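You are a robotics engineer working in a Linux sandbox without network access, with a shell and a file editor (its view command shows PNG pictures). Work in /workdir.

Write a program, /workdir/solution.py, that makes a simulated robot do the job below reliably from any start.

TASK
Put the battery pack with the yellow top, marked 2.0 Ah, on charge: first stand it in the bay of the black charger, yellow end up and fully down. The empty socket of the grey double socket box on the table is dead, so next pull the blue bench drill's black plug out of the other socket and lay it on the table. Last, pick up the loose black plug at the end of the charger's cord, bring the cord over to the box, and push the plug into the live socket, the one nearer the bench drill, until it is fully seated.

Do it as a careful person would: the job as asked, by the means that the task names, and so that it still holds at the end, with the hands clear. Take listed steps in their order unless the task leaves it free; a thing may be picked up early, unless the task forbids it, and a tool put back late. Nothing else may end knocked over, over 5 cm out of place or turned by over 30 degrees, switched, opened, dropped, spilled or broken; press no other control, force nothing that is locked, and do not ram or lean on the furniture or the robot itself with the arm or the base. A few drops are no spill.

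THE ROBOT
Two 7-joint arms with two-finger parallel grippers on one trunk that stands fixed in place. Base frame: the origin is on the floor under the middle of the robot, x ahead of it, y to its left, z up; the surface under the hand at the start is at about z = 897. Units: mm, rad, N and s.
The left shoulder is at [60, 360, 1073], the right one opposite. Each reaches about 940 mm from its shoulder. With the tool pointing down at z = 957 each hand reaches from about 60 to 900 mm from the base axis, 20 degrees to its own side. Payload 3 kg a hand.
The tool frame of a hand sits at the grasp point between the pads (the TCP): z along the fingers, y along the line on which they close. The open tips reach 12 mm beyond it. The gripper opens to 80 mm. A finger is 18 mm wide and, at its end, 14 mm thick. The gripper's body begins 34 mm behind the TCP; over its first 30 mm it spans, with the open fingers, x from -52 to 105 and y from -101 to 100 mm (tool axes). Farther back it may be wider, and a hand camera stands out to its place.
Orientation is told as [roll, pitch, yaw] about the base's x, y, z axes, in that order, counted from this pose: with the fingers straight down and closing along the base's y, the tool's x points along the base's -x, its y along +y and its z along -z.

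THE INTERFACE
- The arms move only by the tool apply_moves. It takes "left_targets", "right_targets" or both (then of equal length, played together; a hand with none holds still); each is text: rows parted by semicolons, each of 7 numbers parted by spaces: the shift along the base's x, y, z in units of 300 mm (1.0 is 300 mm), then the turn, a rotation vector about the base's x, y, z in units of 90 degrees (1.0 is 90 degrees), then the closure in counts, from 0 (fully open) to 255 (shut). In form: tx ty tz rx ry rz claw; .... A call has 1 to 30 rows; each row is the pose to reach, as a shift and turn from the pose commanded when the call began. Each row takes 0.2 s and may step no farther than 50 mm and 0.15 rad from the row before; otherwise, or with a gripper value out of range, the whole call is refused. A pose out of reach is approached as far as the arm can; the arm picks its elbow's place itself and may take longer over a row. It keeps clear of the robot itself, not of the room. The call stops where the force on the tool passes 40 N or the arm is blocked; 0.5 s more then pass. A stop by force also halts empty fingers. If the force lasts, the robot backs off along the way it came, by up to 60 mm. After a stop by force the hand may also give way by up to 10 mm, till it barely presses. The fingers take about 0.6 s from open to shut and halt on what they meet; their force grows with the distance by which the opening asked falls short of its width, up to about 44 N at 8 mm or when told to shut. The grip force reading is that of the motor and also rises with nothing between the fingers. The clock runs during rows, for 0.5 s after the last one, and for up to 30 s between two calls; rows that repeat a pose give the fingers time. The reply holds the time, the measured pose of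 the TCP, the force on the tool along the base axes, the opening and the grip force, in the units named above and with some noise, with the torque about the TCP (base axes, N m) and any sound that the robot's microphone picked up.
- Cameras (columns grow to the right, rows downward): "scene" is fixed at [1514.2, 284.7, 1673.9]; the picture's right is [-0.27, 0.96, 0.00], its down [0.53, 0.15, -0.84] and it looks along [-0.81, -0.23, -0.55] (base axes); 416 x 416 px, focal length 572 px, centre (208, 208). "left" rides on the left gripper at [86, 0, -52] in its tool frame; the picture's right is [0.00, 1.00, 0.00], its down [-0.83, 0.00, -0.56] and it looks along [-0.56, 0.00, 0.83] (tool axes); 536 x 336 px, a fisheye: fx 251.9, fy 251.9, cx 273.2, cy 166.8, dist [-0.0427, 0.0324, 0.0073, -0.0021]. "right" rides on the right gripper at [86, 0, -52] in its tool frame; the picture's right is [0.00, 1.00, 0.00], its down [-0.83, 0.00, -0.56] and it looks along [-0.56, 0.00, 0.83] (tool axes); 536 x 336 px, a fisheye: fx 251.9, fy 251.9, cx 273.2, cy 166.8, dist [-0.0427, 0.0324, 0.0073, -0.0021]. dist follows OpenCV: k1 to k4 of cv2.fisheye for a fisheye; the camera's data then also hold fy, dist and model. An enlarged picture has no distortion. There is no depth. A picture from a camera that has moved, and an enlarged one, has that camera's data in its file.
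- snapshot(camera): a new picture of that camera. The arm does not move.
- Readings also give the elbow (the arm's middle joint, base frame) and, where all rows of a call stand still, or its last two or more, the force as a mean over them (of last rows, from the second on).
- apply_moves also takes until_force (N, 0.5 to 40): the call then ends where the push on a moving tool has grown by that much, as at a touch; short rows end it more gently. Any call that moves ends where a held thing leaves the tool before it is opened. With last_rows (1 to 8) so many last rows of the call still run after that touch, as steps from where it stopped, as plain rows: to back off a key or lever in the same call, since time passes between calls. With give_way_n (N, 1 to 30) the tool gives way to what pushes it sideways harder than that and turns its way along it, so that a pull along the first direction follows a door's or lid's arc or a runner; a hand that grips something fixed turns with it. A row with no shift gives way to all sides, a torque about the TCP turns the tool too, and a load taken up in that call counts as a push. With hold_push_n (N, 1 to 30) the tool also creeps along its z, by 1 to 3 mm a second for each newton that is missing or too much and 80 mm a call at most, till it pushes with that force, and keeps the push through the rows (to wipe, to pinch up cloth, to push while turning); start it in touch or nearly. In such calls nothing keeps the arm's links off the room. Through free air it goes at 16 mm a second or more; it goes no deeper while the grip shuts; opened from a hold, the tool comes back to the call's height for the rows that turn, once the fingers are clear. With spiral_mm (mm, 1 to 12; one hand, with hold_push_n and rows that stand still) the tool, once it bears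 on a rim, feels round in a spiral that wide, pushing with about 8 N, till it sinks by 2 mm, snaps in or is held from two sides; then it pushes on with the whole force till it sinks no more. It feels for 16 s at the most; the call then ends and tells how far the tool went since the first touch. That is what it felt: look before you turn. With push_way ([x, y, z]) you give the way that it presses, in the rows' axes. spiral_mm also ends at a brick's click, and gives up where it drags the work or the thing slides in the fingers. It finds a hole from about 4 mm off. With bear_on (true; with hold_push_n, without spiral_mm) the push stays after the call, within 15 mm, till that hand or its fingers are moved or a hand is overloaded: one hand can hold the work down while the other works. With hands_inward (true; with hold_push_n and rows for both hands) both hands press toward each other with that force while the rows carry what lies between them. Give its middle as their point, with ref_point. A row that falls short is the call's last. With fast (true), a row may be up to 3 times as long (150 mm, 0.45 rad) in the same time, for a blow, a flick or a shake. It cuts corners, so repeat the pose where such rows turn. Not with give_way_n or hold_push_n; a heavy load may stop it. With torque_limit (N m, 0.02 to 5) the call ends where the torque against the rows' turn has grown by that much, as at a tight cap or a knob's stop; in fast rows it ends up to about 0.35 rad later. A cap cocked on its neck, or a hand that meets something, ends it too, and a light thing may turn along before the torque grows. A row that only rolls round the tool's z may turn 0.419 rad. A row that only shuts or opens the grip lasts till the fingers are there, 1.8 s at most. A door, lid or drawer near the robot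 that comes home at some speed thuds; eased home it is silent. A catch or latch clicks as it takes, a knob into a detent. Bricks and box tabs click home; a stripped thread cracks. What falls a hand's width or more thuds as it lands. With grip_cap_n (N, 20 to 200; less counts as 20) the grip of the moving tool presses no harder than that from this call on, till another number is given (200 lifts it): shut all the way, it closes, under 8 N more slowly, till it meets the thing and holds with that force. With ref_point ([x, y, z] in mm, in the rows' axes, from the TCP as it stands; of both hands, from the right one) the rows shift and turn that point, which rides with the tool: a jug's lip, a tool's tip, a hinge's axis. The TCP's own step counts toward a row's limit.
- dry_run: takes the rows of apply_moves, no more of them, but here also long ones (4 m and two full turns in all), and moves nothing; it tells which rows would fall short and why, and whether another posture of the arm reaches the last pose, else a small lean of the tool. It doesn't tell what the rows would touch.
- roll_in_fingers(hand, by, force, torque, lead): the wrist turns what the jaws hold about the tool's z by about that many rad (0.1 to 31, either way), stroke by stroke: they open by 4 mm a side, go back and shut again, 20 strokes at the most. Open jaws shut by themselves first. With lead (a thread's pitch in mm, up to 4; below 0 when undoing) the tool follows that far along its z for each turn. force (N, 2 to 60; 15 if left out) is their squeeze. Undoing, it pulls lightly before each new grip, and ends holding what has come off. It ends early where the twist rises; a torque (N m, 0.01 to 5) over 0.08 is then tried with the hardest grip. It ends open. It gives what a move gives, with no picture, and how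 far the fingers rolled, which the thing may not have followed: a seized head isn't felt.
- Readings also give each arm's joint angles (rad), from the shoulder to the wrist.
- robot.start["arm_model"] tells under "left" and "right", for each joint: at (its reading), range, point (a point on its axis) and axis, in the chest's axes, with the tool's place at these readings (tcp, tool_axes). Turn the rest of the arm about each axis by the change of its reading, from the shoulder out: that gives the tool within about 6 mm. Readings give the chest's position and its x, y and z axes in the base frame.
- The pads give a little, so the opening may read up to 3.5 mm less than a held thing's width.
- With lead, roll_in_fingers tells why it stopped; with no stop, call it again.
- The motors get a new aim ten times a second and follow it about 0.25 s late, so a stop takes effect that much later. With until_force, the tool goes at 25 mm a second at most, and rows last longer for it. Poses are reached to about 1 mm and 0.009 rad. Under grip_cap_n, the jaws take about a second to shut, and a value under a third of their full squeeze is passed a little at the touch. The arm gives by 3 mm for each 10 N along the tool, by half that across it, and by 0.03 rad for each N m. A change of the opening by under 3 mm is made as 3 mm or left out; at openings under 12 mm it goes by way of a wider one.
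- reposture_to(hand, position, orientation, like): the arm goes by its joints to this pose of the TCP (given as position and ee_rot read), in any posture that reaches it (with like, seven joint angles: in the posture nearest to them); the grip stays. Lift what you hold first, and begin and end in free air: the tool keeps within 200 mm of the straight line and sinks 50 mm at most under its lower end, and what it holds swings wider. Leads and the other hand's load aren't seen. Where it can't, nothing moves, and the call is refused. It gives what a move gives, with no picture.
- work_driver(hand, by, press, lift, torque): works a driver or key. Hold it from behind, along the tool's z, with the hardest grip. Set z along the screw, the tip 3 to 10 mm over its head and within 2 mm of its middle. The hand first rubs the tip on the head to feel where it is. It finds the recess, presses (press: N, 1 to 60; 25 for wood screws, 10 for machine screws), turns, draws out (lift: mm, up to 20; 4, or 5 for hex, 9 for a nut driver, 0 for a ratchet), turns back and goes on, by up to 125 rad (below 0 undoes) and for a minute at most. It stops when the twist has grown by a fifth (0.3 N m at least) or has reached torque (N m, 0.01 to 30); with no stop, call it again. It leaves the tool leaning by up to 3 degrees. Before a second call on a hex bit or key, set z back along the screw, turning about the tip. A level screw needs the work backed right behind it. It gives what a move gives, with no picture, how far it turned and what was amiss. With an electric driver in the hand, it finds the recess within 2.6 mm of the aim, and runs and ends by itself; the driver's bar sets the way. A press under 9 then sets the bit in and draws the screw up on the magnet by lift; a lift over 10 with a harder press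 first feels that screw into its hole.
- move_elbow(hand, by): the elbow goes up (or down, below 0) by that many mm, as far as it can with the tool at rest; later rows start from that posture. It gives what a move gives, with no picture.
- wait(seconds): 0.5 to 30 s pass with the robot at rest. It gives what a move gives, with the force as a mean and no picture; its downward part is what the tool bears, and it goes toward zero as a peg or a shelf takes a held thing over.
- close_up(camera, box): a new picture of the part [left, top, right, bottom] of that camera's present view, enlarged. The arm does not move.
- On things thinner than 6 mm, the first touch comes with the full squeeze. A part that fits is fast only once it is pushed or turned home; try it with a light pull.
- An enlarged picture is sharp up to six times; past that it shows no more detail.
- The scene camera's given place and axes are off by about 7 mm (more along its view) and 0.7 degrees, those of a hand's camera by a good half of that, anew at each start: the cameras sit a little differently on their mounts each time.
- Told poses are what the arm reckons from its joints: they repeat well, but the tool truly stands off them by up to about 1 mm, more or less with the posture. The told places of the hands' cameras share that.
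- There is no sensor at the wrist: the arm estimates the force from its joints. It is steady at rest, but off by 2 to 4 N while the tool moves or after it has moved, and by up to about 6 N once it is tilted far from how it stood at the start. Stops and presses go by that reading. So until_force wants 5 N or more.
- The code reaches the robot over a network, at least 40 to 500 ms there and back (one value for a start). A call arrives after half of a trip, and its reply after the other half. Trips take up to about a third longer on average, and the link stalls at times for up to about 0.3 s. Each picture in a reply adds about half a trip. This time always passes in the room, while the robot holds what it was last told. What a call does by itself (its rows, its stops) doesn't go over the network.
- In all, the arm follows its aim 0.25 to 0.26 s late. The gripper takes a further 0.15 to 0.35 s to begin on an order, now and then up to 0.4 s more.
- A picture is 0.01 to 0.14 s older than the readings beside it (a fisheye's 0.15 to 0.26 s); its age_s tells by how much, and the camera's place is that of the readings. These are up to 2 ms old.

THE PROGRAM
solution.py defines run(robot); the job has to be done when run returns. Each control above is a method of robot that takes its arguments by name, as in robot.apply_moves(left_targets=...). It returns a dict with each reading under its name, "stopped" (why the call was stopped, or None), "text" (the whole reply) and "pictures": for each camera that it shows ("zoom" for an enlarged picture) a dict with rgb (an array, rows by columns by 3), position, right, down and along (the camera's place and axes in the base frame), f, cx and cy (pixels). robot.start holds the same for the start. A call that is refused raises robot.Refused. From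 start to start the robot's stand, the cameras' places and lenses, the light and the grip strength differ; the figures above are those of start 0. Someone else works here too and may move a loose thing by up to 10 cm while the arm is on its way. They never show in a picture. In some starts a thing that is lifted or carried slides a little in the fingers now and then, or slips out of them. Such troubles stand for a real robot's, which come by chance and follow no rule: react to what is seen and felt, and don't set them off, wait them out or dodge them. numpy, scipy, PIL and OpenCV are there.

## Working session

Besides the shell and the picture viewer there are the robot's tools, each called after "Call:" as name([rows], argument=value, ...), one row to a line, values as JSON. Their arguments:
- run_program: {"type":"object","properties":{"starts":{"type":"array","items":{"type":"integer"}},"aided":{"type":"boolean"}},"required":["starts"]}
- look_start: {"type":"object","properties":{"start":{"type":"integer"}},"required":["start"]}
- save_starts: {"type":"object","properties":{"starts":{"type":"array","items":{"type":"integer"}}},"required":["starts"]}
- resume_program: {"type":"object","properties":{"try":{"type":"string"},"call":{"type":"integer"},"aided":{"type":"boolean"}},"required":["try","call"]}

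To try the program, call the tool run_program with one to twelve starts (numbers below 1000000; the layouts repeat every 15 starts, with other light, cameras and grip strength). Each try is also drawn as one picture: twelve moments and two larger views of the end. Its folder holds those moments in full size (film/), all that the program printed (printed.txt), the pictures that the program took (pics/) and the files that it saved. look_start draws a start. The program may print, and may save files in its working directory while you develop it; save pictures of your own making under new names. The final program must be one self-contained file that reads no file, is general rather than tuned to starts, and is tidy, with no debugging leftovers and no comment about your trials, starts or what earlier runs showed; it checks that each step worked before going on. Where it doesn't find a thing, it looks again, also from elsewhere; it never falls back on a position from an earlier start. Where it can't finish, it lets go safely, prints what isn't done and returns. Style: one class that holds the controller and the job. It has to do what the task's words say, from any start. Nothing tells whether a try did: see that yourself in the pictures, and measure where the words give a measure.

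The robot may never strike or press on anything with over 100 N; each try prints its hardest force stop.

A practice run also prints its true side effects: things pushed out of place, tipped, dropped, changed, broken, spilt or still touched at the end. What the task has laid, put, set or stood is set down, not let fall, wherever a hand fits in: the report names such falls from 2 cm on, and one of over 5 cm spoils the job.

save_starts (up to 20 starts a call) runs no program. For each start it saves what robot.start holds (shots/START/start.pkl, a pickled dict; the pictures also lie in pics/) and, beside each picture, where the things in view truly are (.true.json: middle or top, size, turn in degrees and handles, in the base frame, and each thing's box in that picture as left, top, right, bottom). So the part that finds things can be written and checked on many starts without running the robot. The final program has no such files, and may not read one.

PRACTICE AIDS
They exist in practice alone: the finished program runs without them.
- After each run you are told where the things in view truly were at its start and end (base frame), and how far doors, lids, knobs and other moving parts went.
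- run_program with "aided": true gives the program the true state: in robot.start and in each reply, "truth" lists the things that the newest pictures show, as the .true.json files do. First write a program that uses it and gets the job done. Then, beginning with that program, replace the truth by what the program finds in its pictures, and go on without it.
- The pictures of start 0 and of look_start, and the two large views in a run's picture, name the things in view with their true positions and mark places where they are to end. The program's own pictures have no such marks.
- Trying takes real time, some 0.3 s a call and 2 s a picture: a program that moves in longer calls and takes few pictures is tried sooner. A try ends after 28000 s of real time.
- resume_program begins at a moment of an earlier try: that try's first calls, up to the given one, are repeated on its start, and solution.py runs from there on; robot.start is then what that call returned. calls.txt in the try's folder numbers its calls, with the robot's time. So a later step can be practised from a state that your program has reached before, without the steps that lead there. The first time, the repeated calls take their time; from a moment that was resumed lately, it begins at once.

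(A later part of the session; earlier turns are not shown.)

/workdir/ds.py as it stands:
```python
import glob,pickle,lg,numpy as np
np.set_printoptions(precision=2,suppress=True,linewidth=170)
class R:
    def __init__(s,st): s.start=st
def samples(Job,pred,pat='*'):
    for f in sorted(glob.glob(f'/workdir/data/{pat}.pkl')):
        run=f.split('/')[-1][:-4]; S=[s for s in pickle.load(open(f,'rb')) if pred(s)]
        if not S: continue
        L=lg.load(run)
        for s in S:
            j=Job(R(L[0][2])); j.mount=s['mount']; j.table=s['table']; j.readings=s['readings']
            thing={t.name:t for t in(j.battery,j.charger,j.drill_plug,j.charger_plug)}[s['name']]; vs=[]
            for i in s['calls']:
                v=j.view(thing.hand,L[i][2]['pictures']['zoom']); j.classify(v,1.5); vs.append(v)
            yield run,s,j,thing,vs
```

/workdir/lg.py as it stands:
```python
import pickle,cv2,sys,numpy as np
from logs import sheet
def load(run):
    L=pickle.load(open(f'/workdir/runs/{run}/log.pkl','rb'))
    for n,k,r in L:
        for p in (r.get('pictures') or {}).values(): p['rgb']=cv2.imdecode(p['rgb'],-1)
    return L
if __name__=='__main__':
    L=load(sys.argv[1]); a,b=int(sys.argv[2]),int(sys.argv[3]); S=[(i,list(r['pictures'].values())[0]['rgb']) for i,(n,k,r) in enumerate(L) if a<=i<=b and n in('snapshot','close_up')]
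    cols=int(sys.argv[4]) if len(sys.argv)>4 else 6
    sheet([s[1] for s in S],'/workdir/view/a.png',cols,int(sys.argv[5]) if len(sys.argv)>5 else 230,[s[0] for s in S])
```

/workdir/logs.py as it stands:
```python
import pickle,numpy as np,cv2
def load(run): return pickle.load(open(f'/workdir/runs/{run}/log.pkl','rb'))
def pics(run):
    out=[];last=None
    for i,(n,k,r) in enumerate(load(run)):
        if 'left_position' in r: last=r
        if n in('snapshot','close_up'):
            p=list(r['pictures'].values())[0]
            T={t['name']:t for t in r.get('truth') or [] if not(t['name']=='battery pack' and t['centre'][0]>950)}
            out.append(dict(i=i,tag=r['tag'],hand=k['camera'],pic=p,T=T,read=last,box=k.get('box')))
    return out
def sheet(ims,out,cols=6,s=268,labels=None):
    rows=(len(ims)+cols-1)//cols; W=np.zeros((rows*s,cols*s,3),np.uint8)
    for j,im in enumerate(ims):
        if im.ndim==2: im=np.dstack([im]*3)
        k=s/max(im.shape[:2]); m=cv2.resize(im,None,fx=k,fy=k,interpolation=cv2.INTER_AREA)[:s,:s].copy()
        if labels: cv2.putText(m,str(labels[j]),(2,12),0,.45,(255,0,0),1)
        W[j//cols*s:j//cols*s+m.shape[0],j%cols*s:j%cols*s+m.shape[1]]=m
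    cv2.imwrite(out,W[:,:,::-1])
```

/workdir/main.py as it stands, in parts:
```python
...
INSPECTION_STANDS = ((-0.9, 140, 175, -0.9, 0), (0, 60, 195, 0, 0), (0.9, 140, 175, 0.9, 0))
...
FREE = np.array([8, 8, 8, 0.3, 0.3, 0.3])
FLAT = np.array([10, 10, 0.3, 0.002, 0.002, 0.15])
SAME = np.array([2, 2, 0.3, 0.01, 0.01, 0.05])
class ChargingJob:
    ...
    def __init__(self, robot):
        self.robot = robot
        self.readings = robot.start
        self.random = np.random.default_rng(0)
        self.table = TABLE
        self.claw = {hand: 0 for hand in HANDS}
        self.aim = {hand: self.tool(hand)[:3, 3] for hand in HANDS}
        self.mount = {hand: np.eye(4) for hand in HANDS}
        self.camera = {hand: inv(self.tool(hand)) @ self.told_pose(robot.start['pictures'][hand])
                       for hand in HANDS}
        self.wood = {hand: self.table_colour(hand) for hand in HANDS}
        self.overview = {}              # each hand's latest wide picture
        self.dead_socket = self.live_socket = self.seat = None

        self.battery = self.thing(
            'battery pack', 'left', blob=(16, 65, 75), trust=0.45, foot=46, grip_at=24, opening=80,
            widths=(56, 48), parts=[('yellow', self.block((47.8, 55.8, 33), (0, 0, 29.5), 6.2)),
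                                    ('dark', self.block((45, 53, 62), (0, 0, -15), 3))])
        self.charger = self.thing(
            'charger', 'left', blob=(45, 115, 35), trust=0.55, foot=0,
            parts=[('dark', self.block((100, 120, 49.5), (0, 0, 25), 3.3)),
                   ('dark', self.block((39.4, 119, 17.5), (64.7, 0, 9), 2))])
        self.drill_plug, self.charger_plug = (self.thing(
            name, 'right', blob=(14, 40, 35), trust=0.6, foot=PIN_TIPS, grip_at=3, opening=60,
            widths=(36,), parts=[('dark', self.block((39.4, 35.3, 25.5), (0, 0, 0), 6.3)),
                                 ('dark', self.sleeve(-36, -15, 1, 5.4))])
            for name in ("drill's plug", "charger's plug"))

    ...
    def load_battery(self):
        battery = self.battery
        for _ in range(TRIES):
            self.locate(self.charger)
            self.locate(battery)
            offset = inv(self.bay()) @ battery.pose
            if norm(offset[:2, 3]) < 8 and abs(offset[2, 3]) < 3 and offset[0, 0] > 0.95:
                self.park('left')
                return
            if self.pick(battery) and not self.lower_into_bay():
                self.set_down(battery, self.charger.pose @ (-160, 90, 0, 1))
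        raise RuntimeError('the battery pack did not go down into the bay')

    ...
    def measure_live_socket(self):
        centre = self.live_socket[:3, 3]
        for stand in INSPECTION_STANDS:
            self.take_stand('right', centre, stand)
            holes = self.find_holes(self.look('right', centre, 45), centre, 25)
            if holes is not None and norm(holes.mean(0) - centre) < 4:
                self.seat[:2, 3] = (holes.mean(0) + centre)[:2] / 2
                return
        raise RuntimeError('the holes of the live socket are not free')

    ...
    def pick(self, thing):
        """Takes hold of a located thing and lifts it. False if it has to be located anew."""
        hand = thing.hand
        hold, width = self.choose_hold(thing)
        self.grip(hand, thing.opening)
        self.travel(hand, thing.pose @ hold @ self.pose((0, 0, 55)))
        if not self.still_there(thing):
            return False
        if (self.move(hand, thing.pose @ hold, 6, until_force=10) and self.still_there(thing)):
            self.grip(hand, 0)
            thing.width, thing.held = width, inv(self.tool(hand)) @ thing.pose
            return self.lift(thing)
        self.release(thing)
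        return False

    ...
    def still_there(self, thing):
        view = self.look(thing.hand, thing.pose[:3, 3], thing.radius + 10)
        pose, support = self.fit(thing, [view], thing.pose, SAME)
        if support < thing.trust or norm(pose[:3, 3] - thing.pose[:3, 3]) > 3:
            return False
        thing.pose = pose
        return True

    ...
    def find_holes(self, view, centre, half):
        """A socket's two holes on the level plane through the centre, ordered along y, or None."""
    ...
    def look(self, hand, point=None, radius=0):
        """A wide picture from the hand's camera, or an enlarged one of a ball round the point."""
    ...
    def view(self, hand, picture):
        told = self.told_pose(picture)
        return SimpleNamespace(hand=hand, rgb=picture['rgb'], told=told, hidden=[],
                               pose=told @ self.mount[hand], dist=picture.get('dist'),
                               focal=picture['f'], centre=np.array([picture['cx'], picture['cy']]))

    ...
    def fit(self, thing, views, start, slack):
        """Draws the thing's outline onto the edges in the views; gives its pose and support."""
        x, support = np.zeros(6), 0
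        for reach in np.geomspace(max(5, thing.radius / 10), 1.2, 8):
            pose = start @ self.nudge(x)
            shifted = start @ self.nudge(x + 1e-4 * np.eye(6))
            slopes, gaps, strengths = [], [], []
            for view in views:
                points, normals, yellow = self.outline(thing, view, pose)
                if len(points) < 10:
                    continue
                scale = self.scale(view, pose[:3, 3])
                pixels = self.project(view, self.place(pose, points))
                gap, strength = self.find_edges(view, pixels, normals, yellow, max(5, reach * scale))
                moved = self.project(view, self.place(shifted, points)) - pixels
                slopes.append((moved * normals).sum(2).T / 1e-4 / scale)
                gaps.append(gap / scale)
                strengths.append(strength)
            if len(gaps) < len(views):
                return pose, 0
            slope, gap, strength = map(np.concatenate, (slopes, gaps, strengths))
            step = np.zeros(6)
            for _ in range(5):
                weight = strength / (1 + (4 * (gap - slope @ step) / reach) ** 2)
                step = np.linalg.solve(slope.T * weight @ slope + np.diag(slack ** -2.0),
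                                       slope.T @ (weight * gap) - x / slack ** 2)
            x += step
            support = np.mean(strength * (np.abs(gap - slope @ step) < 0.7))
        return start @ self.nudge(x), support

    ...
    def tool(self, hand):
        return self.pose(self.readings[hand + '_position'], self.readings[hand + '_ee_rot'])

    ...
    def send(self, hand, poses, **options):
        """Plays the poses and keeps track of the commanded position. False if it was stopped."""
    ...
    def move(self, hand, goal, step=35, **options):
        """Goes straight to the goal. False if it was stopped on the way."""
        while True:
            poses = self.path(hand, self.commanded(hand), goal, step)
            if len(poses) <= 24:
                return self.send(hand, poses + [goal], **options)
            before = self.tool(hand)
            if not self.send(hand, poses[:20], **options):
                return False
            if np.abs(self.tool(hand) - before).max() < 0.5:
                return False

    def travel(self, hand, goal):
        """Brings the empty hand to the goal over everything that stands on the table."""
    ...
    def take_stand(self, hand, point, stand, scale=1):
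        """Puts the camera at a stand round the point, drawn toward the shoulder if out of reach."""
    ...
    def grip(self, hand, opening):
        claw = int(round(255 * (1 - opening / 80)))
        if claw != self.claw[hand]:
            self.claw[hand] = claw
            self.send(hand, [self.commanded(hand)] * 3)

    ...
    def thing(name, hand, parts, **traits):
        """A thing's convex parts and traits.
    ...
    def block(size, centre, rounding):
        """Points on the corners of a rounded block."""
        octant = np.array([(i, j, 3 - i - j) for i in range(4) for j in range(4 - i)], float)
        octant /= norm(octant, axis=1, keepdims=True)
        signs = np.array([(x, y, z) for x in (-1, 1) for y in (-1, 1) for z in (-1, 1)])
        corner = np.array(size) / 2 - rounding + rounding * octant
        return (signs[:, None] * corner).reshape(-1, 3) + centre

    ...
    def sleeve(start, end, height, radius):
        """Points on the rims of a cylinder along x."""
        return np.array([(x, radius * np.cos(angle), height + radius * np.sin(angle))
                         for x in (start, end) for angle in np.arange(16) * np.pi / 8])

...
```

```bash
cd /workdir; sed -n 280,640p main.py
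```

```text
        if not self.grips(thing):
            return False
        view = self.look(thing.hand, thing.pose[:3, 3], thing.radius + 12)
        across = np.abs(thing.held[1, :3])
        slack = np.r_[8 - 7 * across, 0.02 + 0.3 * across]
        pose, support = self.fit(thing, [view], thing.pose, slack)
        if support < 0.8:
            seeds = np.repeat(thing.pose[None], 40, 0)
            found = self.recognise(thing, [view], seeds, slack)
            pose, support = max((pose, support), found, key=lambda result: result[1])
        if support > thing.trust:
            thing.held = inv(self.tool(thing.hand)) @ pose
        return self.grips(thing)

    def bring(self, thing, goal):
        """Carries the held thing till it hangs over its goal. False if it is lost or held amiss."""
        for _ in range(4):
            if not self.can_place(thing, goal):
                return False
            held = thing.held
            rise = self.table + CARRY - self.lowest(thing, goal)
            self.move(thing.hand, self.raised(goal @ inv(held), rise), 20)
            if not self.measure_hold(thing):
                return False
            if norm((thing.held - held) @ (0, 0, -thing.foot, 1)) < 4:
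                return True
        return False

    def can_place(self, thing, goal):
        tool = goal @ inv(thing.held)
        rise = self.table + CARRY - self.lowest(thing, goal)
        return (self.has_room(self.raised(tool, 6), thing.width)
                and self.in_reach(thing.hand, self.raised(tool, rise), tool))

    def lower(self, thing, goal, force):
        """Lowers the held thing onto its goal till it bears; tells how far above that it stopped."""
        hand, tool = thing.hand, goal @ inv(thing.held)
        self.move(hand, self.raised(tool, self.tool(hand)[2, 3] - tool[2, 3]), 10)
        way = self.tool(hand)[2, 3] - tool[2, 3] + 12
        self.move(hand, self.raised(tool, -12), max(3, way / 23), until_force=force)
        return self.tool(hand)[2, 3] - tool[2, 3] if self.grips(thing) else np.inf

    def set_down(self, thing, wish):
        """Stands a thing, if it is still held, on a free patch of the table near the wished point."""
        for _ in range(3):
            if thing.held is None:
                return
            goal = self.choose_resting_pose(thing, wish)
            if self.bring(thing, goal):
                self.lower(thing, goal, 6)
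                self.release(thing)
        if thing.held is not None:
            raise RuntimeError(f'the {thing.name} could not be set down')

    def choose_resting_pose(self, thing, wish):
        spot = self.free_spot(thing.hand, wish[:3], thing.radius + 15)
        facing = self.charger.pose if thing is self.battery else self.seat
        for tilt in (0,) if thing is self.battery else (0, -0.2, 0.2, -0.4, 0.4):
            for turn in np.radians((0, 30, -30, 60, -60, 90, -90, 135, -135, 180)):
                yaw = np.arctan2(facing[1, 0], facing[0, 0]) + turn
                goal = self.pose(spot, (0, tilt, yaw))
                goal = self.raised(goal, self.table - self.lowest(thing, goal))
                if self.can_place(thing, goal):
                    return goal
        raise RuntimeError(f'there is no place to set the {thing.name} down')

    def release(self, thing):
        """Opens the hand and draws it back along its fingers."""
        hand = thing.hand
        if thing.held is not None:
            thing.pose, thing.held = self.tool(hand) @ thing.held, None
        self.grip(hand, thing.opening)
        self.move(hand, self.tool(hand) @ self.pose((0, 0, 45)), 12)

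    def withdraw(self, hand):
        """Puts down whatever the hand still holds, right where it is, and parks the hand."""
        try:
            for thing in (self.battery, self.drill_plug, self.charger_plug):
                if thing.hand == hand and self.grips(thing):
                    drop = self.lowest(thing, thing.pose) - self.table + 10
                    self.move(hand, self.raised(self.tool(hand), -drop), 5, until_force=6)
                    self.release(thing)
            self.park(hand)
        except self.robot.Refused as refusal:
            print(f'The {hand} hand could not be drawn back: {refusal}')

    # ------------------------------------------------------------------ room

    def ground(self, points, margin=0):
        """The height of the table, the socket box or the charger under each point."""
        solids = [(self.charger.pose, (17, 0), (68, 60), 50)]
        if self.live_socket is not None:
            solids.append(((self.dead_socket + self.live_socket) / 2, (0, 0), (52, 128), PLATE))
        else:
            solids.append((self.dead_socket, (0, 0), (52, 188), PLATE))
        heights = np.full(points.shape[:-1], self.table)
        for pose, centre, half, top in solids:
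            local = self.place(inv(pose), points)[..., :2] - centre
            over = (np.abs(local) < np.add(half, margin)).all(-1)
            heights[over] = np.maximum(heights[over], self.table + top)
        return heights

    def has_room(self, tool, opening):
        """Whether the fingertips and the gripper's body stay clear of what is under them."""
        tips = [(x, side * (opening / 2 + y), -12) for x in (-9, 9) for y in (0, 14)
                for side in (-1, 1)]
        body = [(x, y, z) for x in np.linspace(-105, 52, 6) for y in np.linspace(-100, 100, 7)
                for z in (34, 64)]
        points = self.place(tool, np.array(tips + body))
        gaps = points[:, 2] - self.ground(points, margin=2)
        return gaps[:len(tips)].min() > 0.5 and gaps[len(tips):].min() > 6

    def free_spot(self, hand, wish, room):
        """The point of bare table nearest to the wished one that has that much room round it."""
        top = self.top_view(self.overview[hand], self.table)
        bare = top.seen & (top.dark < -0.2) & (top.yellow < 0)
        bare &= self.ground(top.points, margin=10) == self.table
        clearance = 2 * ndimage.distance_transform_edt(bare)
        cost = norm(top.points[..., :2] - wish[:2], axis=2) + 6 * np.maximum(room - clearance, 0)
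        return top.points[np.unravel_index(cost.argmin(), cost.shape)]

    def lowest(self, thing, pose):
        return min(self.place(pose, thing.points)[:, 2].min(), (pose @ (0, 0, -thing.foot, 1))[2])

    # ------------------------------------------------------------------ finding things

    def overviews(self, hand, near=None):
        """Wide pictures of the table: first from over the given point, then from the lookouts."""
        self.grip(hand, 80)
        for _ in range(2):
            if near is not None:
                self.take_stand(hand, np.r_[near[:2], self.table], (0, 130, 330, 0, 0))
                yield self.look(hand)
            for x, y in LOOKOUTS[hand]:
                self.travel(hand, self.pose((x, SIDE[hand] * y, self.table + 300)))
                yield self.look(hand)

    def locate(self, thing, other=None):
        """Measures a thing's pose. Of two alike, it is the one nearer to where it was last."""
        last = None if thing.pose is None else thing.pose[:3, 3]
        rival = None if other is None or other.pose is None else other.pose[:3, 3]
        for wide in self.overviews(thing.hand, last):
            points = self.blobs(wide, thing)
            if last is not None:
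                points.sort(key=lambda point: norm(point[:2] - last[:2]))
                points = points[:2] + [last]
            if rival is not None:
                points = [point for point in points if norm(point[:2] - rival[:2]) > 35]
            for point in points[:3]:
                pose, support = self.inspect(thing, point, wide.pose[:3, 3])
                if support > thing.trust and (rival is None or norm(pose[:3, 3] - rival) > 25):
                    thing.pose = pose
                    return
        raise RuntimeError(f'the {thing.name} was not found')

    def inspect(self, thing, point, eye):
        """Looks closely, from three sides, at what was seen at the point from the eye."""
        views = []
        for stand in INSPECTION_STANDS:
            self.take_stand(thing.hand, point, stand, max(1, thing.radius / 75))
            views.append(self.look(thing.hand, point, thing.radius + 40))
        turns = np.radians(np.arange(0, 360, 15))
        seeds = [self.pose((*point[:2], self.table + thing.foot), (0, 0, turn)) for turn in turns]
        if thing is self.charger:
            return self.recognise(thing, views, np.array(seeds * 4), FLAT)
        seeds += [self.pose(point, (0, 0, turn)) for turn in turns]
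        for rotation in Rotation.random(250, random_state=self.random):
            along = (self.table + self.random.uniform(15, 90) - point[2]) / (eye[2] - point[2])
            seeds.append(self.pose(point + along * (eye - point), rotation.as_euler('xyz')))
        if thing.pose is not None:
            seeds += [thing.pose] * 10
        pose, support = self.recognise(thing, views, np.array(seeds), FREE)
        if thing is self.battery:
            return self.label_to_front(pose, views), support
        return self.pins_to_ground(thing, pose, views)

    def label_to_front(self, pose, views):
        """Of the battery's two look-alike poses, the one with the printed face on the +x side."""
        def facing(option):
            view, side = option
            sight = view.pose[:3, 3] - pose[:3, 3] - 30 * pose[:3, 2] - 24 * side * pose[:3, 0]
            return side * pose[:3, 0] @ sight / norm(sight)

        view, side = max(((view, side) for view in views for side in (-1, 1)), key=facing)
        face = np.array([[(24 * side, y, z) for y in range(-19, 20)] for z in range(20, 40)])
        shade = self.sample(view, view.colour[..., 0], self.place(pose, face))
        printed = np.mean(shade < 0.6 * np.percentile(shade, 85)) > 0.1
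        return pose if printed == (side > 0) else pose @ self.pose(angles=(0, 0, np.pi))

    def pins_to_ground(self, plug, pose, views):
        """A plug's outline is the same upside down: it is upright if its pins have room below."""
        flipped = pose @ self.pose(angles=(np.pi, 0, 0))
        upright, inverted = (pose, flipped) if pose[2, 2] > 0 else (flipped, pose)
        fits = self.lowest(plug, upright) > self.table - 5
        return self.fit(plug, views, upright if fits else inverted, FREE)

    def find_empty_socket(self):
        """Searches the table, tile by tile, for a pair of holes in a plain, bright plate."""
        for wide in self.overviews('right'):
            for ahead, aside in ((300, 0), (300, 180), (300, -180), (120, 0), (120, 180)):
                tile = np.r_[wide.pose[:2, 3] + (ahead, aside), self.table + PLATE]
                holes = self.find_holes(self.look('right', tile, 150), tile, 120)
                if holes is not None:
                    holes = self.find_holes(self.look('right', holes[0], 50), holes[0], 30)
                if holes is not None:
                    x, y, _ = holes[1] - holes[0]
                    return self.pose(holes.mean(0), (0, 0, np.arctan2(-x, y)))
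        raise RuntimeError('the socket box was not found')

    def find_holes(self, view, centre, half):
        """A socket's two holes on the level plane through the centre, ordered along y, or None."""
        points = self.grid(centre, half, 1 / 3)
        shade = self.sample(view, view.colour[..., 0], points)
        plate = cv2.morphologyEx(shade, cv2.MORPH_CLOSE, np.ones((31, 31), np.uint8))
        dark = 1 - shade / np.maximum(plate, 0.05)
        dots = cv2.GaussianBlur(dark, (0, 0), 4.5) - cv2.GaussianBlur(dark, (0, 0), 10)
        peaks = [tuple(peak) for peak in np.argwhere(
            (dots == ndimage.maximum_filter(dots, 17)) & (dots > 0.04) & (plate > 0.5))]
        pairs = [(min(dots[a], dots[b]), a, b) for a in peaks for b in peaks
                 if a[::-1] < b[::-1] and abs(norm(points[a] - points[b]) - PIN_PITCH) < 2]
        for _, *pair in sorted(pairs, reverse=True)[:20]:
            gaps = [norm(points - points[peak], axis=2) for peak in pair]
            around = shade[(np.minimum(*gaps) > 5) & (np.minimum(*gaps) < 10)]
            contrast = 1 - max(shade[gap < 1.5].mean() for gap in gaps) / np.median(around)
            if contrast < max(0.15, 2 * (1 - np.percentile(around, 2) / np.median(around))):
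                continue
            holes = []
            for near in (gap < 4.5 for gap in gaps):
                weight = np.clip(2 * dark[near] / np.percentile(dark[near], 90) - 0.5, 0, 1)
                holes.append(weight @ points[near] / weight.sum())
            return np.array(holes)
        return None

    def calibrate(self, hand):
        """Finds how the camera sits on its mount, and the socket's pose, from several sides."""
        start = np.r_[np.zeros(6), self.dead_socket[:3, 3],
                      np.arctan2(self.dead_socket[1, 0], self.dead_socket[0, 0])]
        slack = np.array([4, 4, 6, 0.007, 0.007, 0.007, 50, 50, 1.5, 1])
        sightings = []

        def errors(x):
            socket = self.pose(x[6:9], (0, 0, x[9]))
            holes = self.place(socket, np.outer((-0.5, 0.5), (0, PIN_PITCH, 0)))
            found = [(x - start) / slack]
            for view, pixels in sightings:
                view.pose = view.told @ self.nudge(x[:6])
                miss = (self.project(view, holes) - pixels) / self.scale(view, x[6:9])
                found += [miss.mean(0) / 0.25, (miss[1] - miss[0]) / 0.08]
            return np.concatenate(found)

        for stand in CALIBRATION_STANDS + INSPECTION_STANDS:
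            centre = self.dead_socket[:3, 3]
            self.take_stand(hand, centre, stand)
            view = self.look(hand, centre, 45)
            holes = self.find_holes(view, centre, 35)
            if holes is None:
                continue
            holes = holes[np.argsort(holes @ self.dead_socket[:3, 1])]
            sightings.append((view, self.project(view, holes)))
            x = least_squares(errors, start, x_scale=slack, loss='soft_l1', f_scale=3).x
            self.mount[hand] = self.nudge(x[:6])
            self.dead_socket = self.pose(x[6:9], (0, 0, x[9]))
            if len(sightings) >= 5:
                self.table = x[8] - PLATE
                return
        raise RuntimeError("the empty socket's holes could not be measured")

    # ------------------------------------------------------------------ pictures

    def look(self, hand, point=None, radius=0):
        """A wide picture from the hand's camera, or an enlarged one of a ball round the point."""
        if point is None:
            picture = self.robot.snapshot(camera=hand)['pictures'][hand]
        else:
            wide = self.view(hand, self.robot.start['pictures'][hand])
            wide.pose = self.tool(hand) @ self.camera[hand] @ self.mount[hand]
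            size = np.array(wide.rgb.shape[1::-1])
            half = wide.focal * np.arctan(radius / norm(point - wide.pose[:3, 3]))
            half = int(np.clip(half, 45, size.min() // 2))
            centre = np.clip(self.project(wide, point), half, size - half).astype(int)
            box = [int(edge) for edge in (*(centre - half), *(centre + half))]
            picture = self.robot.close_up(camera=hand, box=box)['pictures']['zoom']
        view = self.view(hand, picture)
        self.classify(view, blur=0.6 if point is None else 1.5)
        if point is None:
            view.hidden = self.finger_outlines(hand, view)
            self.overview[hand] = view
        return view

    def view(self, hand, picture):
        told = self.told_pose(picture)
        return SimpleNamespace(hand=hand, rgb=picture['rgb'], told=told, hidden=[],
                               pose=told @ self.mount[hand], dist=picture.get('dist'),
                               focal=picture['f'], centre=np.array([picture['cx'], picture['cy']]))

    def table_colour(self, hand):
        view = self.view(hand, self.robot.start['pictures'][hand])
        patch = self.grid(np.r_[view.pose[:2, 3] + (130, 0), self.table], 150, 5)
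        return np.median(self.sample(view, view.rgb, patch), axis=(0, 1)).astype(np.float32)

    def classify(self, view, blur):
        """Adds brightness and warmth against the table, and maps (-1 to 1) of dark and yellow."""
        rgb = cv2.GaussianBlur(view.rgb.astype(np.float32), (0, 0), blur) / self.wood[view.hand]
        rgb /= np.percentile(rgb.mean(2), 80)
        shade = rgb.mean(2)
        red, green, blue = np.log(rgb + 0.15).transpose(2, 0, 1)
        warmth = red - blue
        dark = (0.5 - shade) / 0.15 + np.clip((-warmth - 0.08) / 0.12, -0.7, 1.2)
        view.dark = np.clip(dark, np.clip((-warmth - 0.12) / 0.1, 0, 1) - 1, 1)
        view.yellow = np.clip((green - blue - 1.5 * np.maximum(red - green, 0) - 0.15) / 0.1, -1, 1)
        view.colour = np.dstack([shade, warmth])

    def finger_outlines(self, hand, view):
        outlines = []
        for side in (-1, 1):
            inner = self.readings[hand + '_opening'] / 2
            finger = np.r_[self.block((26, 24, 1), (0, side * (inner + 6), -15), 0),
                           self.block((30, 60, 1), (0, side * (inner + 25), 30), 0)]
            outlines.append(self.hull(view, self.place(self.tool(hand), finger))[0])
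        return outlines

    def top_view(self, wide, height):
        """The wide picture's maps laid onto a level plane, at 2 mm a cell."""
        points = self.grid(np.r_[wide.pose[:2, 3] + (150, 0), height], 380, 2)
        pixels = self.project(wide, points)
        seen = norm(pixels - wide.centre, axis=2) < wide.focal
        seen &= norm(points[..., :2] - (60, SIDE[wide.hand] * 250), axis=2) < 900
        seen &= (pixels > 2).all(2) & (pixels < np.array(wide.rgb.shape[1::-1]) - 2).all(2)
        for outline in wide.hidden:
            seen &= ~self.inside(outline, pixels)
        maps = {'shade': wide.colour[..., 0], 'dark': wide.dark, 'yellow': wide.yellow}
        return SimpleNamespace(points=points, seen=seen, **{
            name: self.sample(wide, image, points) for name, image in maps.items()})

    def blobs(self, wide, thing):
        """Patches of the thing's colour and size in a wide picture, the likeliest first."""
        inner, outer, height = thing.blob
        top = self.top_view(wide, self.table + height)
        mask = np.clip(getattr(top, thing.parts[0][0]) + 0.5, 0, 1)
        core = self.disc_mean(mask * top.seen, inner)
        wider = outer + 14
        ring = wider ** 2 * self.disc_mean(mask, wider) - outer ** 2 * self.disc_mean(mask, outer)
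        score = ndimage.gaussian_filter(core - 1.5 * ring / (wider ** 2 - outer ** 2), inner / 5)
        return self.peaks(top, score * (core > 0.6), 0.25)

    # ------------------------------------------------------------------ fitting shapes

    def recognise(self, thing, views, seeds, slack):
        """The thing's pose from rough guesses, and the share of its outline that lies on edges.

        A random search moves the guesses onto the thing's colours, dropping the worst as it goes;
        the best of them are then fitted to the edges.
        """
        layers = []
        for view in views:
            for colour, points in thing.parts:
                image = np.dstack([np.sqrt(view.colour[..., 0]), view.colour[..., 1],
                                   getattr(view, colour)])
                layers.append((view, cv2.GaussianBlur(image, (0, 0), 3), colour, points))
        poses = seeds
        for turn, spread in enumerate(np.geomspace(1.2, 0.1, 16)):
```

```bash
cd /workdir; sed -n 640,662p main.py; python - <<'E'
import re
s=open('main.py').read()
s=s.replace("""            slopes, gaps, strengths = [], [], []
""","""            slopes, gaps, strengths, limits = [], [], [], []
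""")
s=s.replace("""                strengths.append(strength)
            if len(gaps) < len(views):
                return pose, 0
            slope, gap, strength = map(np.concatenate, (slopes, gaps, strengths))
""","""                strengths.append(strength)
                limits.append(np.full(len(gap), 0.3 + 0.004 * view.focal / scale))
            if len(gaps) < len(views):
                return pose, 0
            slope, gap, strength, limit = map(np.concatenate, (slopes, gaps, strengths, limits))
""")
s=s.replace("np.abs(gap - slope @ step) < 0.7))","np.abs(gap - slope @ step) < limit))")
s=s.replace("""self.block((39.4, 35.3, 25.5), (0, 0, 0), 6.3)),
                                 ('dark', self.sleeve(-36, -15, 1, 5.4))""","""self.block((39.7, 35.6, 25.7), (0, 0, 0), 6.3)),
                                 ('dark', self.sleeve(-36, -15, 1, 5.6))""")
open('main.py','w').write(s)
E
cat > t11.py <<'E'
from ds import *; from main import *
import collections
R=collections.defaultdict(list)
for run,s,j,th,vs in samples(ChargingJob,lambda s:True):
    if s['kind']=='inspect':
        pose,sup0=s['result']
        pose2,sup=j.fit(th,vs,pose,FLAT if th is j.charger else FREE)
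        t=s['truth']
        c=(pose2@{'battery pack':(0,0,0,1),'charger':(17.3,0,24.5,1)}.get(th.name,(0,0,-9.5,1)))[:3]
        print(run,s['kind'],th.name,f'{sup0:.2f} -> {sup:.2f}',c-t['centre'] if t else None, np.round(pose2[2,3]))
    else:
        if s['after'][0] is None: continue
        pose2,sup=j.fit(th,vs,s['after'][0],SAME)
        R[s['kind'],th.name,bool(s['result'])].append(round(float(sup),2))
for k,v in R.items(): print(k,v)
E
python t11.py
```

```text
        for turn, spread in enumerate(np.geomspace(1.2, 0.1, 16)):
            steps = self.random.normal(size=(len(poses), 10, 6)) * slack * spread
            steps[:, 0] = 0
            trials = (poses[:, None] @ self.nudge(steps)).reshape(-1, 4, 4)
            scores = sum(self.likeness(*layer, trials) for layer in layers).reshape(-1, 10)
            order = np.argsort(-scores.max(1))[:max(40, len(seeds) >> turn // 4)]
            poses = trials[10 * order + scores[order].argmax(1)]
        distinct = [] if thing.pose is None else [thing.pose]
        for pose in poses:
            if all(np.abs(self.place(pose - seen, thing.points)).max() > 5 for seen in distinct):
                distinct.append(pose)
        results = [self.fit(thing, views, pose, slack) for pose in distinct[:12]]
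        return max(results, key=lambda result: result[1])

    def likeness(self, view, image, colour, points, poses):
        """For each pose, how well a part's outline holds its colour and runs along edges."""
        angles = np.arange(32) * np.pi / 16
        ways = np.c_[np.cos(angles), np.sin(angles)].astype(np.float32)
        pixels = self.project(view, self.place(poses, points)).astype(np.float32) - 0.5
        farthest = (ways[::2] @ pixels.transpose(0, 2, 1)).argmax(2)
        rim = np.repeat(np.take_along_axis(pixels, farthest[..., None], 1), 2, axis=1)
        rim = (rim + np.roll(rim, -1, axis=1)) / 2
        band = ways * np.float32(2 * self.scale(view, poses[0, :3, 3]))
009_start0 inspect charger 0.76 -> 0.80 [-0.24  0.02  0.04] 898.0
009_start0 inspect battery pack 0.83 -> 0.90 [-0.53 -0.03  0.04] 943.0
009_start0 inspect charger 0.69 -> 0.79 [-0.1   0.09  0.24] 898.0
009_start0 inspect battery pack 0.80 -> 0.85 [-0.03 -0.49 -0.18] 943.0
009_start0 inspect charger 0.64 -> 0.68 [-0.51  0.02  0.17] 898.0
009_start0 inspect battery pack 0.68 -> 0.74 [-1.84 -0.7   0.58] 964.0
009_start0 inspect drill's plug 0.90 -> 0.94 [ 0.38 -0.09 -1.02] 963.0
009_start0 inspect drill's plug 0.91 -> 0.93 [ 0.02  0.09 -0.64] 926.0
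009_start0 inspect charger's plug 0.98 -> 0.98 [-0.37  0.02 -0.51] 928.0
009_start0 inspect charger's plug 0.88 -> 0.93 [ 0.1   0.23 -0.95] 964.0
010_start1 inspect charger 0.72 -> 0.78 [ 0.51  0.17 -0.06] 898.0
010_start1 inspect battery pack 0.78 -> 0.86 [0.12 0.1  0.4 ] 943.0
010_start1 inspect charger 0.56 -> 0.69 [ 0.5   0.09 -0.26] 897.0
010_start1 inspect battery pack 0.67 -> 0.75 [-1.31  0.15  0.96] 964.0
010_start1 inspect drill's plug 0.90 -> 0.96 [ 0.25 -0.42 -1.14] 963.0
010_start1 inspect drill's plug 0.91 -> 0.93 [-0.13  0.02 -1.08] 926.0
010_start1 inspect charger's plug 0.97 -> 0.98 [-0.22 -0.55 -1.11] 925.0
010_start1 inspect charger's plug 0.92 -> 0.92 [ 0.16 -0.21 -1.68] 963.0
010_start2 inspect charger 0.81 -> 0.85 [ 0.09 -0.08  0.58] 898.0
010_start2 inspect battery pack 0.84 -> 0.86 [0.48 0.01 0.  ] 943.0
010_start2 inspect charger 0.65 -> 0.71 [ 0.45 -0.04  0.33] 898.0
010_start2 inspect battery pack 0.73 -> 0.75 [ 0.3  -0.49  1.44] 964.0
010_start2 inspect drill's plug 0.93 -> 0.95 [ 0.32  0.57 -0.7 ] 964.0
010_start2 inspect drill's plug 0.91 -> 0.94 [-0.13  0.54 -0.08] 927.0
010_start2 inspect charger's plug 0.98 -> 0.98 [-0.11 -0.15 -0.24] 928.0
010_start2 inspect charger's plug 0.98 -> 0.98 [-0.12 -0.09 -0.48] 928.0
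010_start2 inspect charger's plug 0.93 -> 0.94 [ 0.15  0.78 -0.25] 964.0
010_start3 inspect charger 0.68 -> 0.82 [ 0.12 -1.32  0.29] 898.0
010_start3 inspect battery pack 0.69 -> 0.83 [ 0.08 -1.57  1.11] 944.0
010_start3 inspect charger 0.57 -> 0.68 [ 0.23 -1.66 -0.06] 897.0
010_start3 inspect battery pack 0.59 -> 0.71 [-0.82 -2.43  1.33] 964.0
010_start3 inspect drill's plug 0.85 -> 0.91 [-0.4   0.38 -1.03] 963.0
010_start3 inspect drill's plug 0.93 -> 0.93 [-0.55  0.79 -0.81] 926.0
010_start3 inspect charger's plug 0.90 -> 0.97 [-0.91  0.65 -0.56] 928.0
010_start3 inspect charger's plug 0.88 -> 0.95 [-0.15  0.84 -1.11] 963.0
010_start4 inspect charger 0.73 -> 0.79 [ 0.24  0.35 -0.03] 897.0
010_start4 inspect battery pack 0.75 -> 0.83 [-0.24  0.46  0.08] 943.0
010_start4 inspect charger 0.74 -> 0.80 [ 0.34  0.51 -0.07] 897.0
010_start4 inspect battery pack 0.77 -> 0.87 [-0.39  0.3   0.19] 943.0
010_start4 inspect charger 0.59 -> 0.65 [ 0.31  0.52 -0.44] 897.0
010_start4 inspect battery pack 0.60 -> 0.72 [-1.46 -0.39  0.36] 963.0
010_start4 inspect drill's plug 0.92 -> 0.93 [ 0.17  0.49 -0.59] 964.0
010_start4 inspect drill's plug 0.85 -> 0.92 [-0.57 -0.01 -0.26] 927.0
010_start4 inspect charger's plug 0.95 -> 0.98 [-0.54  0.03 -0.78] 926.0
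010_start4 inspect charger's plug 0.83 -> 0.93 [ 0.41 -0.35 -0.92] 964.0
010_start5 inspect charger 0.77 -> 0.85 [-0.29 -0.08  0.81] 898.0
010_start5 inspect battery pack 0.82 -> 0.87 [-0.11 -0.1   0.7 ] 944.0
010_start5 inspect charger 0.73 -> 0.86 [-0.13 -0.04  0.6 ] 898.0
010_start5 inspect battery pack 0.85 -> 0.88 [0.1  0.02 0.86] 944.0
010_start5 inspect charger 0.74 -> 0.85 [-0.21  0.03  0.79] 898.0
010_start5 inspect battery pack 0.80 -> 0.84 [ 0.44 -0.43  0.74] 944.0
010_start5 inspect charger 0.66 -> 0.76 [-0.2   0.09  0.64] 898.0
010_start5 inspect battery pack 0.70 -> 0.72 [0.23 0.1  1.11] 964.0
010_start5 inspect drill's plug 0.94 -> 0.96 [ 0.26  0.03 -0.95] 964.0
010_start5 inspect drill's plug 0.98 -> 0.98 [-0.23 -0.14 -0.66] 979.0
010_start5 inspect drill's plug 0.91 -> 0.94 [ 0.08 -0.2  -0.9 ] 926.0
010_start5 inspect charger's plug 0.97 -> 0.98 [ 0.53  0.21 -1.09] 927.0
010_start5 inspect charger's plug 0.95 -> 0.96 [-0.07  0.07 -0.79] 964.0
010_start6 inspect charger 0.47 -> 0.81 [ 0.64 -0.22  0.08] 898.0
010_start6 inspect charger 0.15 -> 0.23 [281.29 102.65  -0.85] 897.0
010_start6 inspect charger 0.56 -> 0.79 [ 0.99 -0.76 -0.08] 897.0
010_start6 inspect battery pack 0.77 -> 0.88 [ 0.35 -0.71  2.49] 945.0
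010_start6 inspect charger 0.55 -> 0.68 [ 0.84 -0.25  0.21] 898.0
010_start6 inspect charger 0.13 -> 0.24 [215.16 420.53  -1.22] 896.0
010_start6 inspect charger 0.50 -> 0.66 [ 0.78 -0.26  0.33] 898.0
010_start6 inspect charger 0.54 -> 0.70 [ 0.97 -0.33  0.4 ] 898.0
010_start6 inspect charger 0.14 -> 0.24 [270.2  177.93  -1.49] 896.0
010_start6 inspect charger 0.48 -> 0.67 [ 0.44 -0.53  0.34] 898.0
010_start6 inspect charger 0.51 -> 0.67 [ 0.99 -0.22  0.3 ] 898.0
010_start6 inspect charger 0.47 -> 0.65 [ 0.8  -0.78  0.51] 898.0
010_start6 inspect charger 0.59 -> 0.67 [ 0.64 -0.59  0.14] 898.0
010_start6 inspect battery pack 0.66 -> 0.74 [-0.9  -0.8   2.48] 965.0
010_start6 inspect drill's plug 0.89 -> 0.93 [-0.18  0.11 -2.63] 962.0
010_start6 inspect drill's plug 0.77 -> 0.91 [-0.28 -0.   -2.06] 925.0
010_start6 inspect charger's plug 0.99 -> 0.99 [-0.34  0.48 -2.12] 924.0
010_start6 inspect charger's plug 0.88 -> 0.89 [-0.25  0.6  -1.94] 963.0
('still_there', 'battery pack', False) [0.12, 0.16, 0.1]
('still_there', 'battery pack', True) [0.91, 0.81, 0.91, 0.81, 0.89, 0.81, 0.89, 0.77, 0.86, 0.85, 0.91, 0.8, 0.88, 0.79, 0.91, 0.68]
('measure_hold', 'battery pack', True) [0.89, 0.8, 0.9, 0.8, 0.83, 0.91, 0.9, 0.84, 0.91, 0.85, 0.83, 0.8, 0.89, 0.88]
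('still_there', "drill's plug", True) [0.94, 0.84, 0.96, 0.76, 0.96, 0.88, 0.95, 0.84, 0.96, 0.92, 0.96, 0.83, 0.93, 0.76, 0.93, 0.83]
('measure_hold', "drill's plug", True) [0.79, 0.75, 0.72, 0.77, 0.78, 0.77, 0.73, 0.71, 0.79, 0.82, 0.88, 0.64, 0.76, 0.76, 0.79]
('still_there', "charger's plug", True) [0.96, 0.91, 0.9, 0.89, 0.88, 0.92, 0.87, 0.94, 0.92, 0.9, 0.96, 0.93, 0.9, 0.95, 0.96, 0.92]
('measure_hold', "charger's plug", True) [0.79, 0.75, 0.78, 0.64, 0.78, 0.74, 0.78, 0.74, 0.71, 0.72, 0.76, 0.76, 0.78, 0.71, 0.77, 0.74]
```

```bash
cd /workdir; cat runs/010_start3/trace.txt | cut -c1-170; python lg.py 010_start3 150 260 6 230
```

```text
   6    3.7 find_empty_socket [793.9, -18.4, 950.5] [0, 0, 1]
  21   25.0 calibrate left [799.7, -21.4, 951.4] [0, 0, 0] mount [-1.2, -1.1, -0.9]
  37   45.2 calibrate right [799.3, -19.3, 950.3] [0, 0, 0] mount [-3.7, 2.3, -0.5]
  49   60.7 inspect charger 0.68 [679.8, 168.4, 897.7] [-1, 0, 0] ERR [0.2, -1.3, 0.1] tilt 0 yaw 90.0
  60   73.5 inspect battery pack 0.69 [510.1, 268.4, 944.1] [0, -1, 0] ERR [0.1, -1.6, 1.1] tilt 0 yaw 90.0
  61   73.5 choose_hold [0.0, 0.0, 24.0] [0, 0, 0] w56
  64   81.1 still_there True 0.88 ERR [1.0, -1.7, 1.1] tilt 0 yaw 90.0
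  66   84.6 still_there True 0.76 ERR [0.8, -1.7, 1.1] tilt 0 yaw 90.0
  69   89.5 measure_hold True 0.88 [-0.8, -1.0, -24.4] [0, 1, 0] ERR [-0.1, -1.3, 0.9] tilt 0 yaw 89.0
  69   89.5 pick True
  72   93.0 measure_hold True 0.84 [-0.8, -1.1, -24.3] [0, 1, 0] ERR [0.9, -1.9, 1.0] tilt 1 yaw 89.0
  75   94.8    . left [680.4, 170.4, 988.8] op 55.9 the force on the tool changed by as much as w | None
  75   99.5 lower -0.4
  77  102.7 release None
  77  102.7 lower_into_bay True
  90  115.4 inspect charger 0.57 [679.8, 168.1, 897.7] [-1, 0, 0] ERR [0.2, -1.7, 0.1] tilt 0 yaw 90.0
 102  128.5 inspect battery pack 0.59 [680.2, 167.6, 964.3] [-2, 2, 0] ERR [-0.8, -2.4, 1.3] tilt 1 yaw 91.0
 116  145.2 inspect drill's plug 0.85 [799.4, -139.2, 963.6] [-2, -1, 0] ERR [-0.5, 0.5, -0.9] tilt 0 yaw -90.0
 117  145.2 choose_hold [0.0, 0.0, 3.0] [0, 0, 0] w36
 121  153.7 still_there True 0.95 ERR [-0.2, 0.4, -0.8] tilt 0 yaw -90.0
 123  157.2 still_there True 0.84 ERR [-0.5, 0.5, -0.9] tilt 0 yaw -90.0
 125  159.7    . right [799.7, -138.6, 1003.0] op 35.6  | pop
 126  162.6 measure_hold True 0.76 [-0.6, -0.2, -2.4] [0, 1, 0] ERR [-0.9, 0.9, 0.1] tilt 1 yaw -90.0
 126  162.6 pick True
 127  162.6 choose_resting_pose [687.1, -205.7, 928.8] [0, 0, 0]
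 130  165.9 measure_hold True 0.77 [0.1, 0.2, -3.1] [2, 0, 0] ERR [-0.6, 0.7, -0.5] tilt 0 yaw -90.0
 132  167.5    . right [687.3, -205.9, 931.6] op 35.6 the force on the tool changed by as much as w | None
 132  172.7 lower -0.3
 134  176.2 release None
 134  176.2 set_down None
 148  190.8 inspect drill's plug 0.93 [702.8, -199.7, 926.4] [-1, 21, 4] ERR [-0.5, 0.9, -0.5] tilt 20 yaw -87.0
 151  196.5 measure_live_socket [800.0, -139.3, 963.6] [0, 0, 0]
 162  208.3 inspect charger's plug 0.90 [530.9, -82.3, 927.5] [1, -17, 132] ERR [-1.1, 0.6, -0.6] tilt 15 yaw 42.0
 163  208.3 choose_hold [0.0, 0.0, 3.0] [0, 0, 0] w36
 167  217.8 still_there True 0.90 ERR [-1.1, 0.2, -0.7] tilt 15 yaw 42.0
 169  221.3 still_there True 0.93 ERR [-1.2, 0.3, -0.8] tilt 15 yaw 42.0
 172  226.7 measure_hold True 0.78 [-0.3, 0.5, -3.5] [0, 2, 0] ERR [-0.3, -0.2, -0.4] tilt 15 yaw 42.0
 172  226.7 pick True
 175  232.6 measure_hold True 0.73 [-0.4, 0.7, -2.7] [1, 2, 1] ERR [-0.5, 0.8, -0.5] tilt 1 yaw -89.0
 177  234.2    . right [800.3, -139.2, 984.6] op 35.6 the force on the tool changed by as much as w | None
 177  236.9 lower 18.3
 179  238.8 measure_hold True 0.71 [-0.6, -0.2, -2.9] [1, 2, 1] ERR [-1.3, 1.0, -0.8] tilt 2 yaw -91.0
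 182  240.6 measure_hold True 0.73 [-0.4, -0.1, -2.9] [2, 2, 1] ERR [-1.1, 0.7, -0.5] tilt 1 yaw -90.0
 184  242.2    . right [799.1, -138.2, 972.8] op 35.6 the force on the tool changed by as much as w | None
 184  245.7 lower 6.3
 185  245.7    . right [799.7, -138.9, 966.7] op 35.6 the force on the tool changed by as much as w | snap
 187  253.4 release None
 187  253.4 push_into_socket True
 203  268.1 inspect charger's plug 0.88 [799.8, -138.8, 963.6] [-2, 0, 0] ERR [-0.2, 0.9, -0.9] tilt 1 yaw -90.0
 205  274.4 end
```

View /workdir/view/a.png

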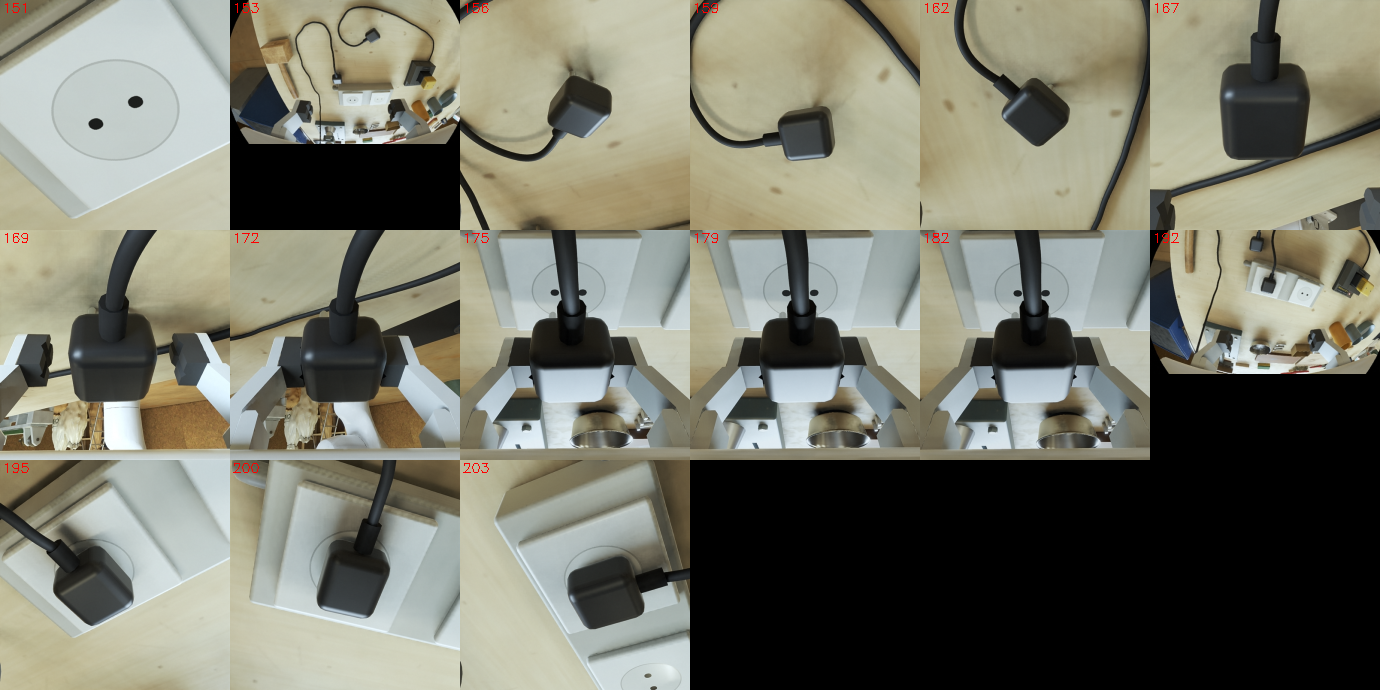

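```bash
cd /workdir; python - <<'E'
s=open('main.py').read()
def rep(a,b):
    global s
    assert s.count(a)==1,(a,s.count(a))
    s=s.replace(a,b)
rep("abs(offset[2, 3]) < 3 and offset[0, 0] > 0.95","abs(offset[2, 3]) < 5 and offset[0, 0] > 0.95")
rep("""        centre = self.live_socket[:3, 3]
        for stand in INSPECTION_STANDS:
            self.take_stand('right', centre, stand)
            holes = self.find_holes(self.look('right', centre, 45), centre, 25)
            if holes is not None and norm(holes.mean(0) - centre) < 4:
                self.seat[:2, 3] = (holes.mean(0) + centre)[:2] / 2
                return
""","""        \"\"\"Measures the freed holes with the arm posed as it will be to push the plug in.\"\"\"
        centre = self.live_socket[:3, 3]
        for yaw in (0, -0.7, 0.7):
            self.travel('right', self.seat @ self.pose((0, 0, 75), (0, 0, yaw)))
            holes = self.find_holes(self.look('right', centre, 45), centre, 25)
            if holes is not None and norm(holes.mean(0) - centre) < 4:
                self.seat[:2, 3] = holes.mean(0)[:2]
                return
""")
rep("""        if (self.move(hand, thing.pose @ hold, 6, until_force=10) and self.still_there(thing)):
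            self.grip(hand, 0)
            thing.width, thing.held = width, inv(self.tool(hand)) @ thing.pose
""","""        if self.move(hand, thing.pose @ hold, 6, until_force=10) and self.still_there(thing):
            self.grip(hand, 0)
            thing.width, thing.held = width, inv(hold)
""")
rep("slack = np.r_[8 - 7 * across, 0.02 + 0.3 * across]","slack = np.r_[8 - 7.7 * across, 0.002 + 0.3 * across]")
rep("return self.send(hand, poses + [goal], **options)","return self.send(hand, poses + [goal] * 3, **options)")
open('main.py','w').write(s)
E
cp main.py solution.py; awk 'length>100{print FILENAME": "FNR}' main.py
```

```text
main.py: 316
main.py: 324
main.py: 691
```

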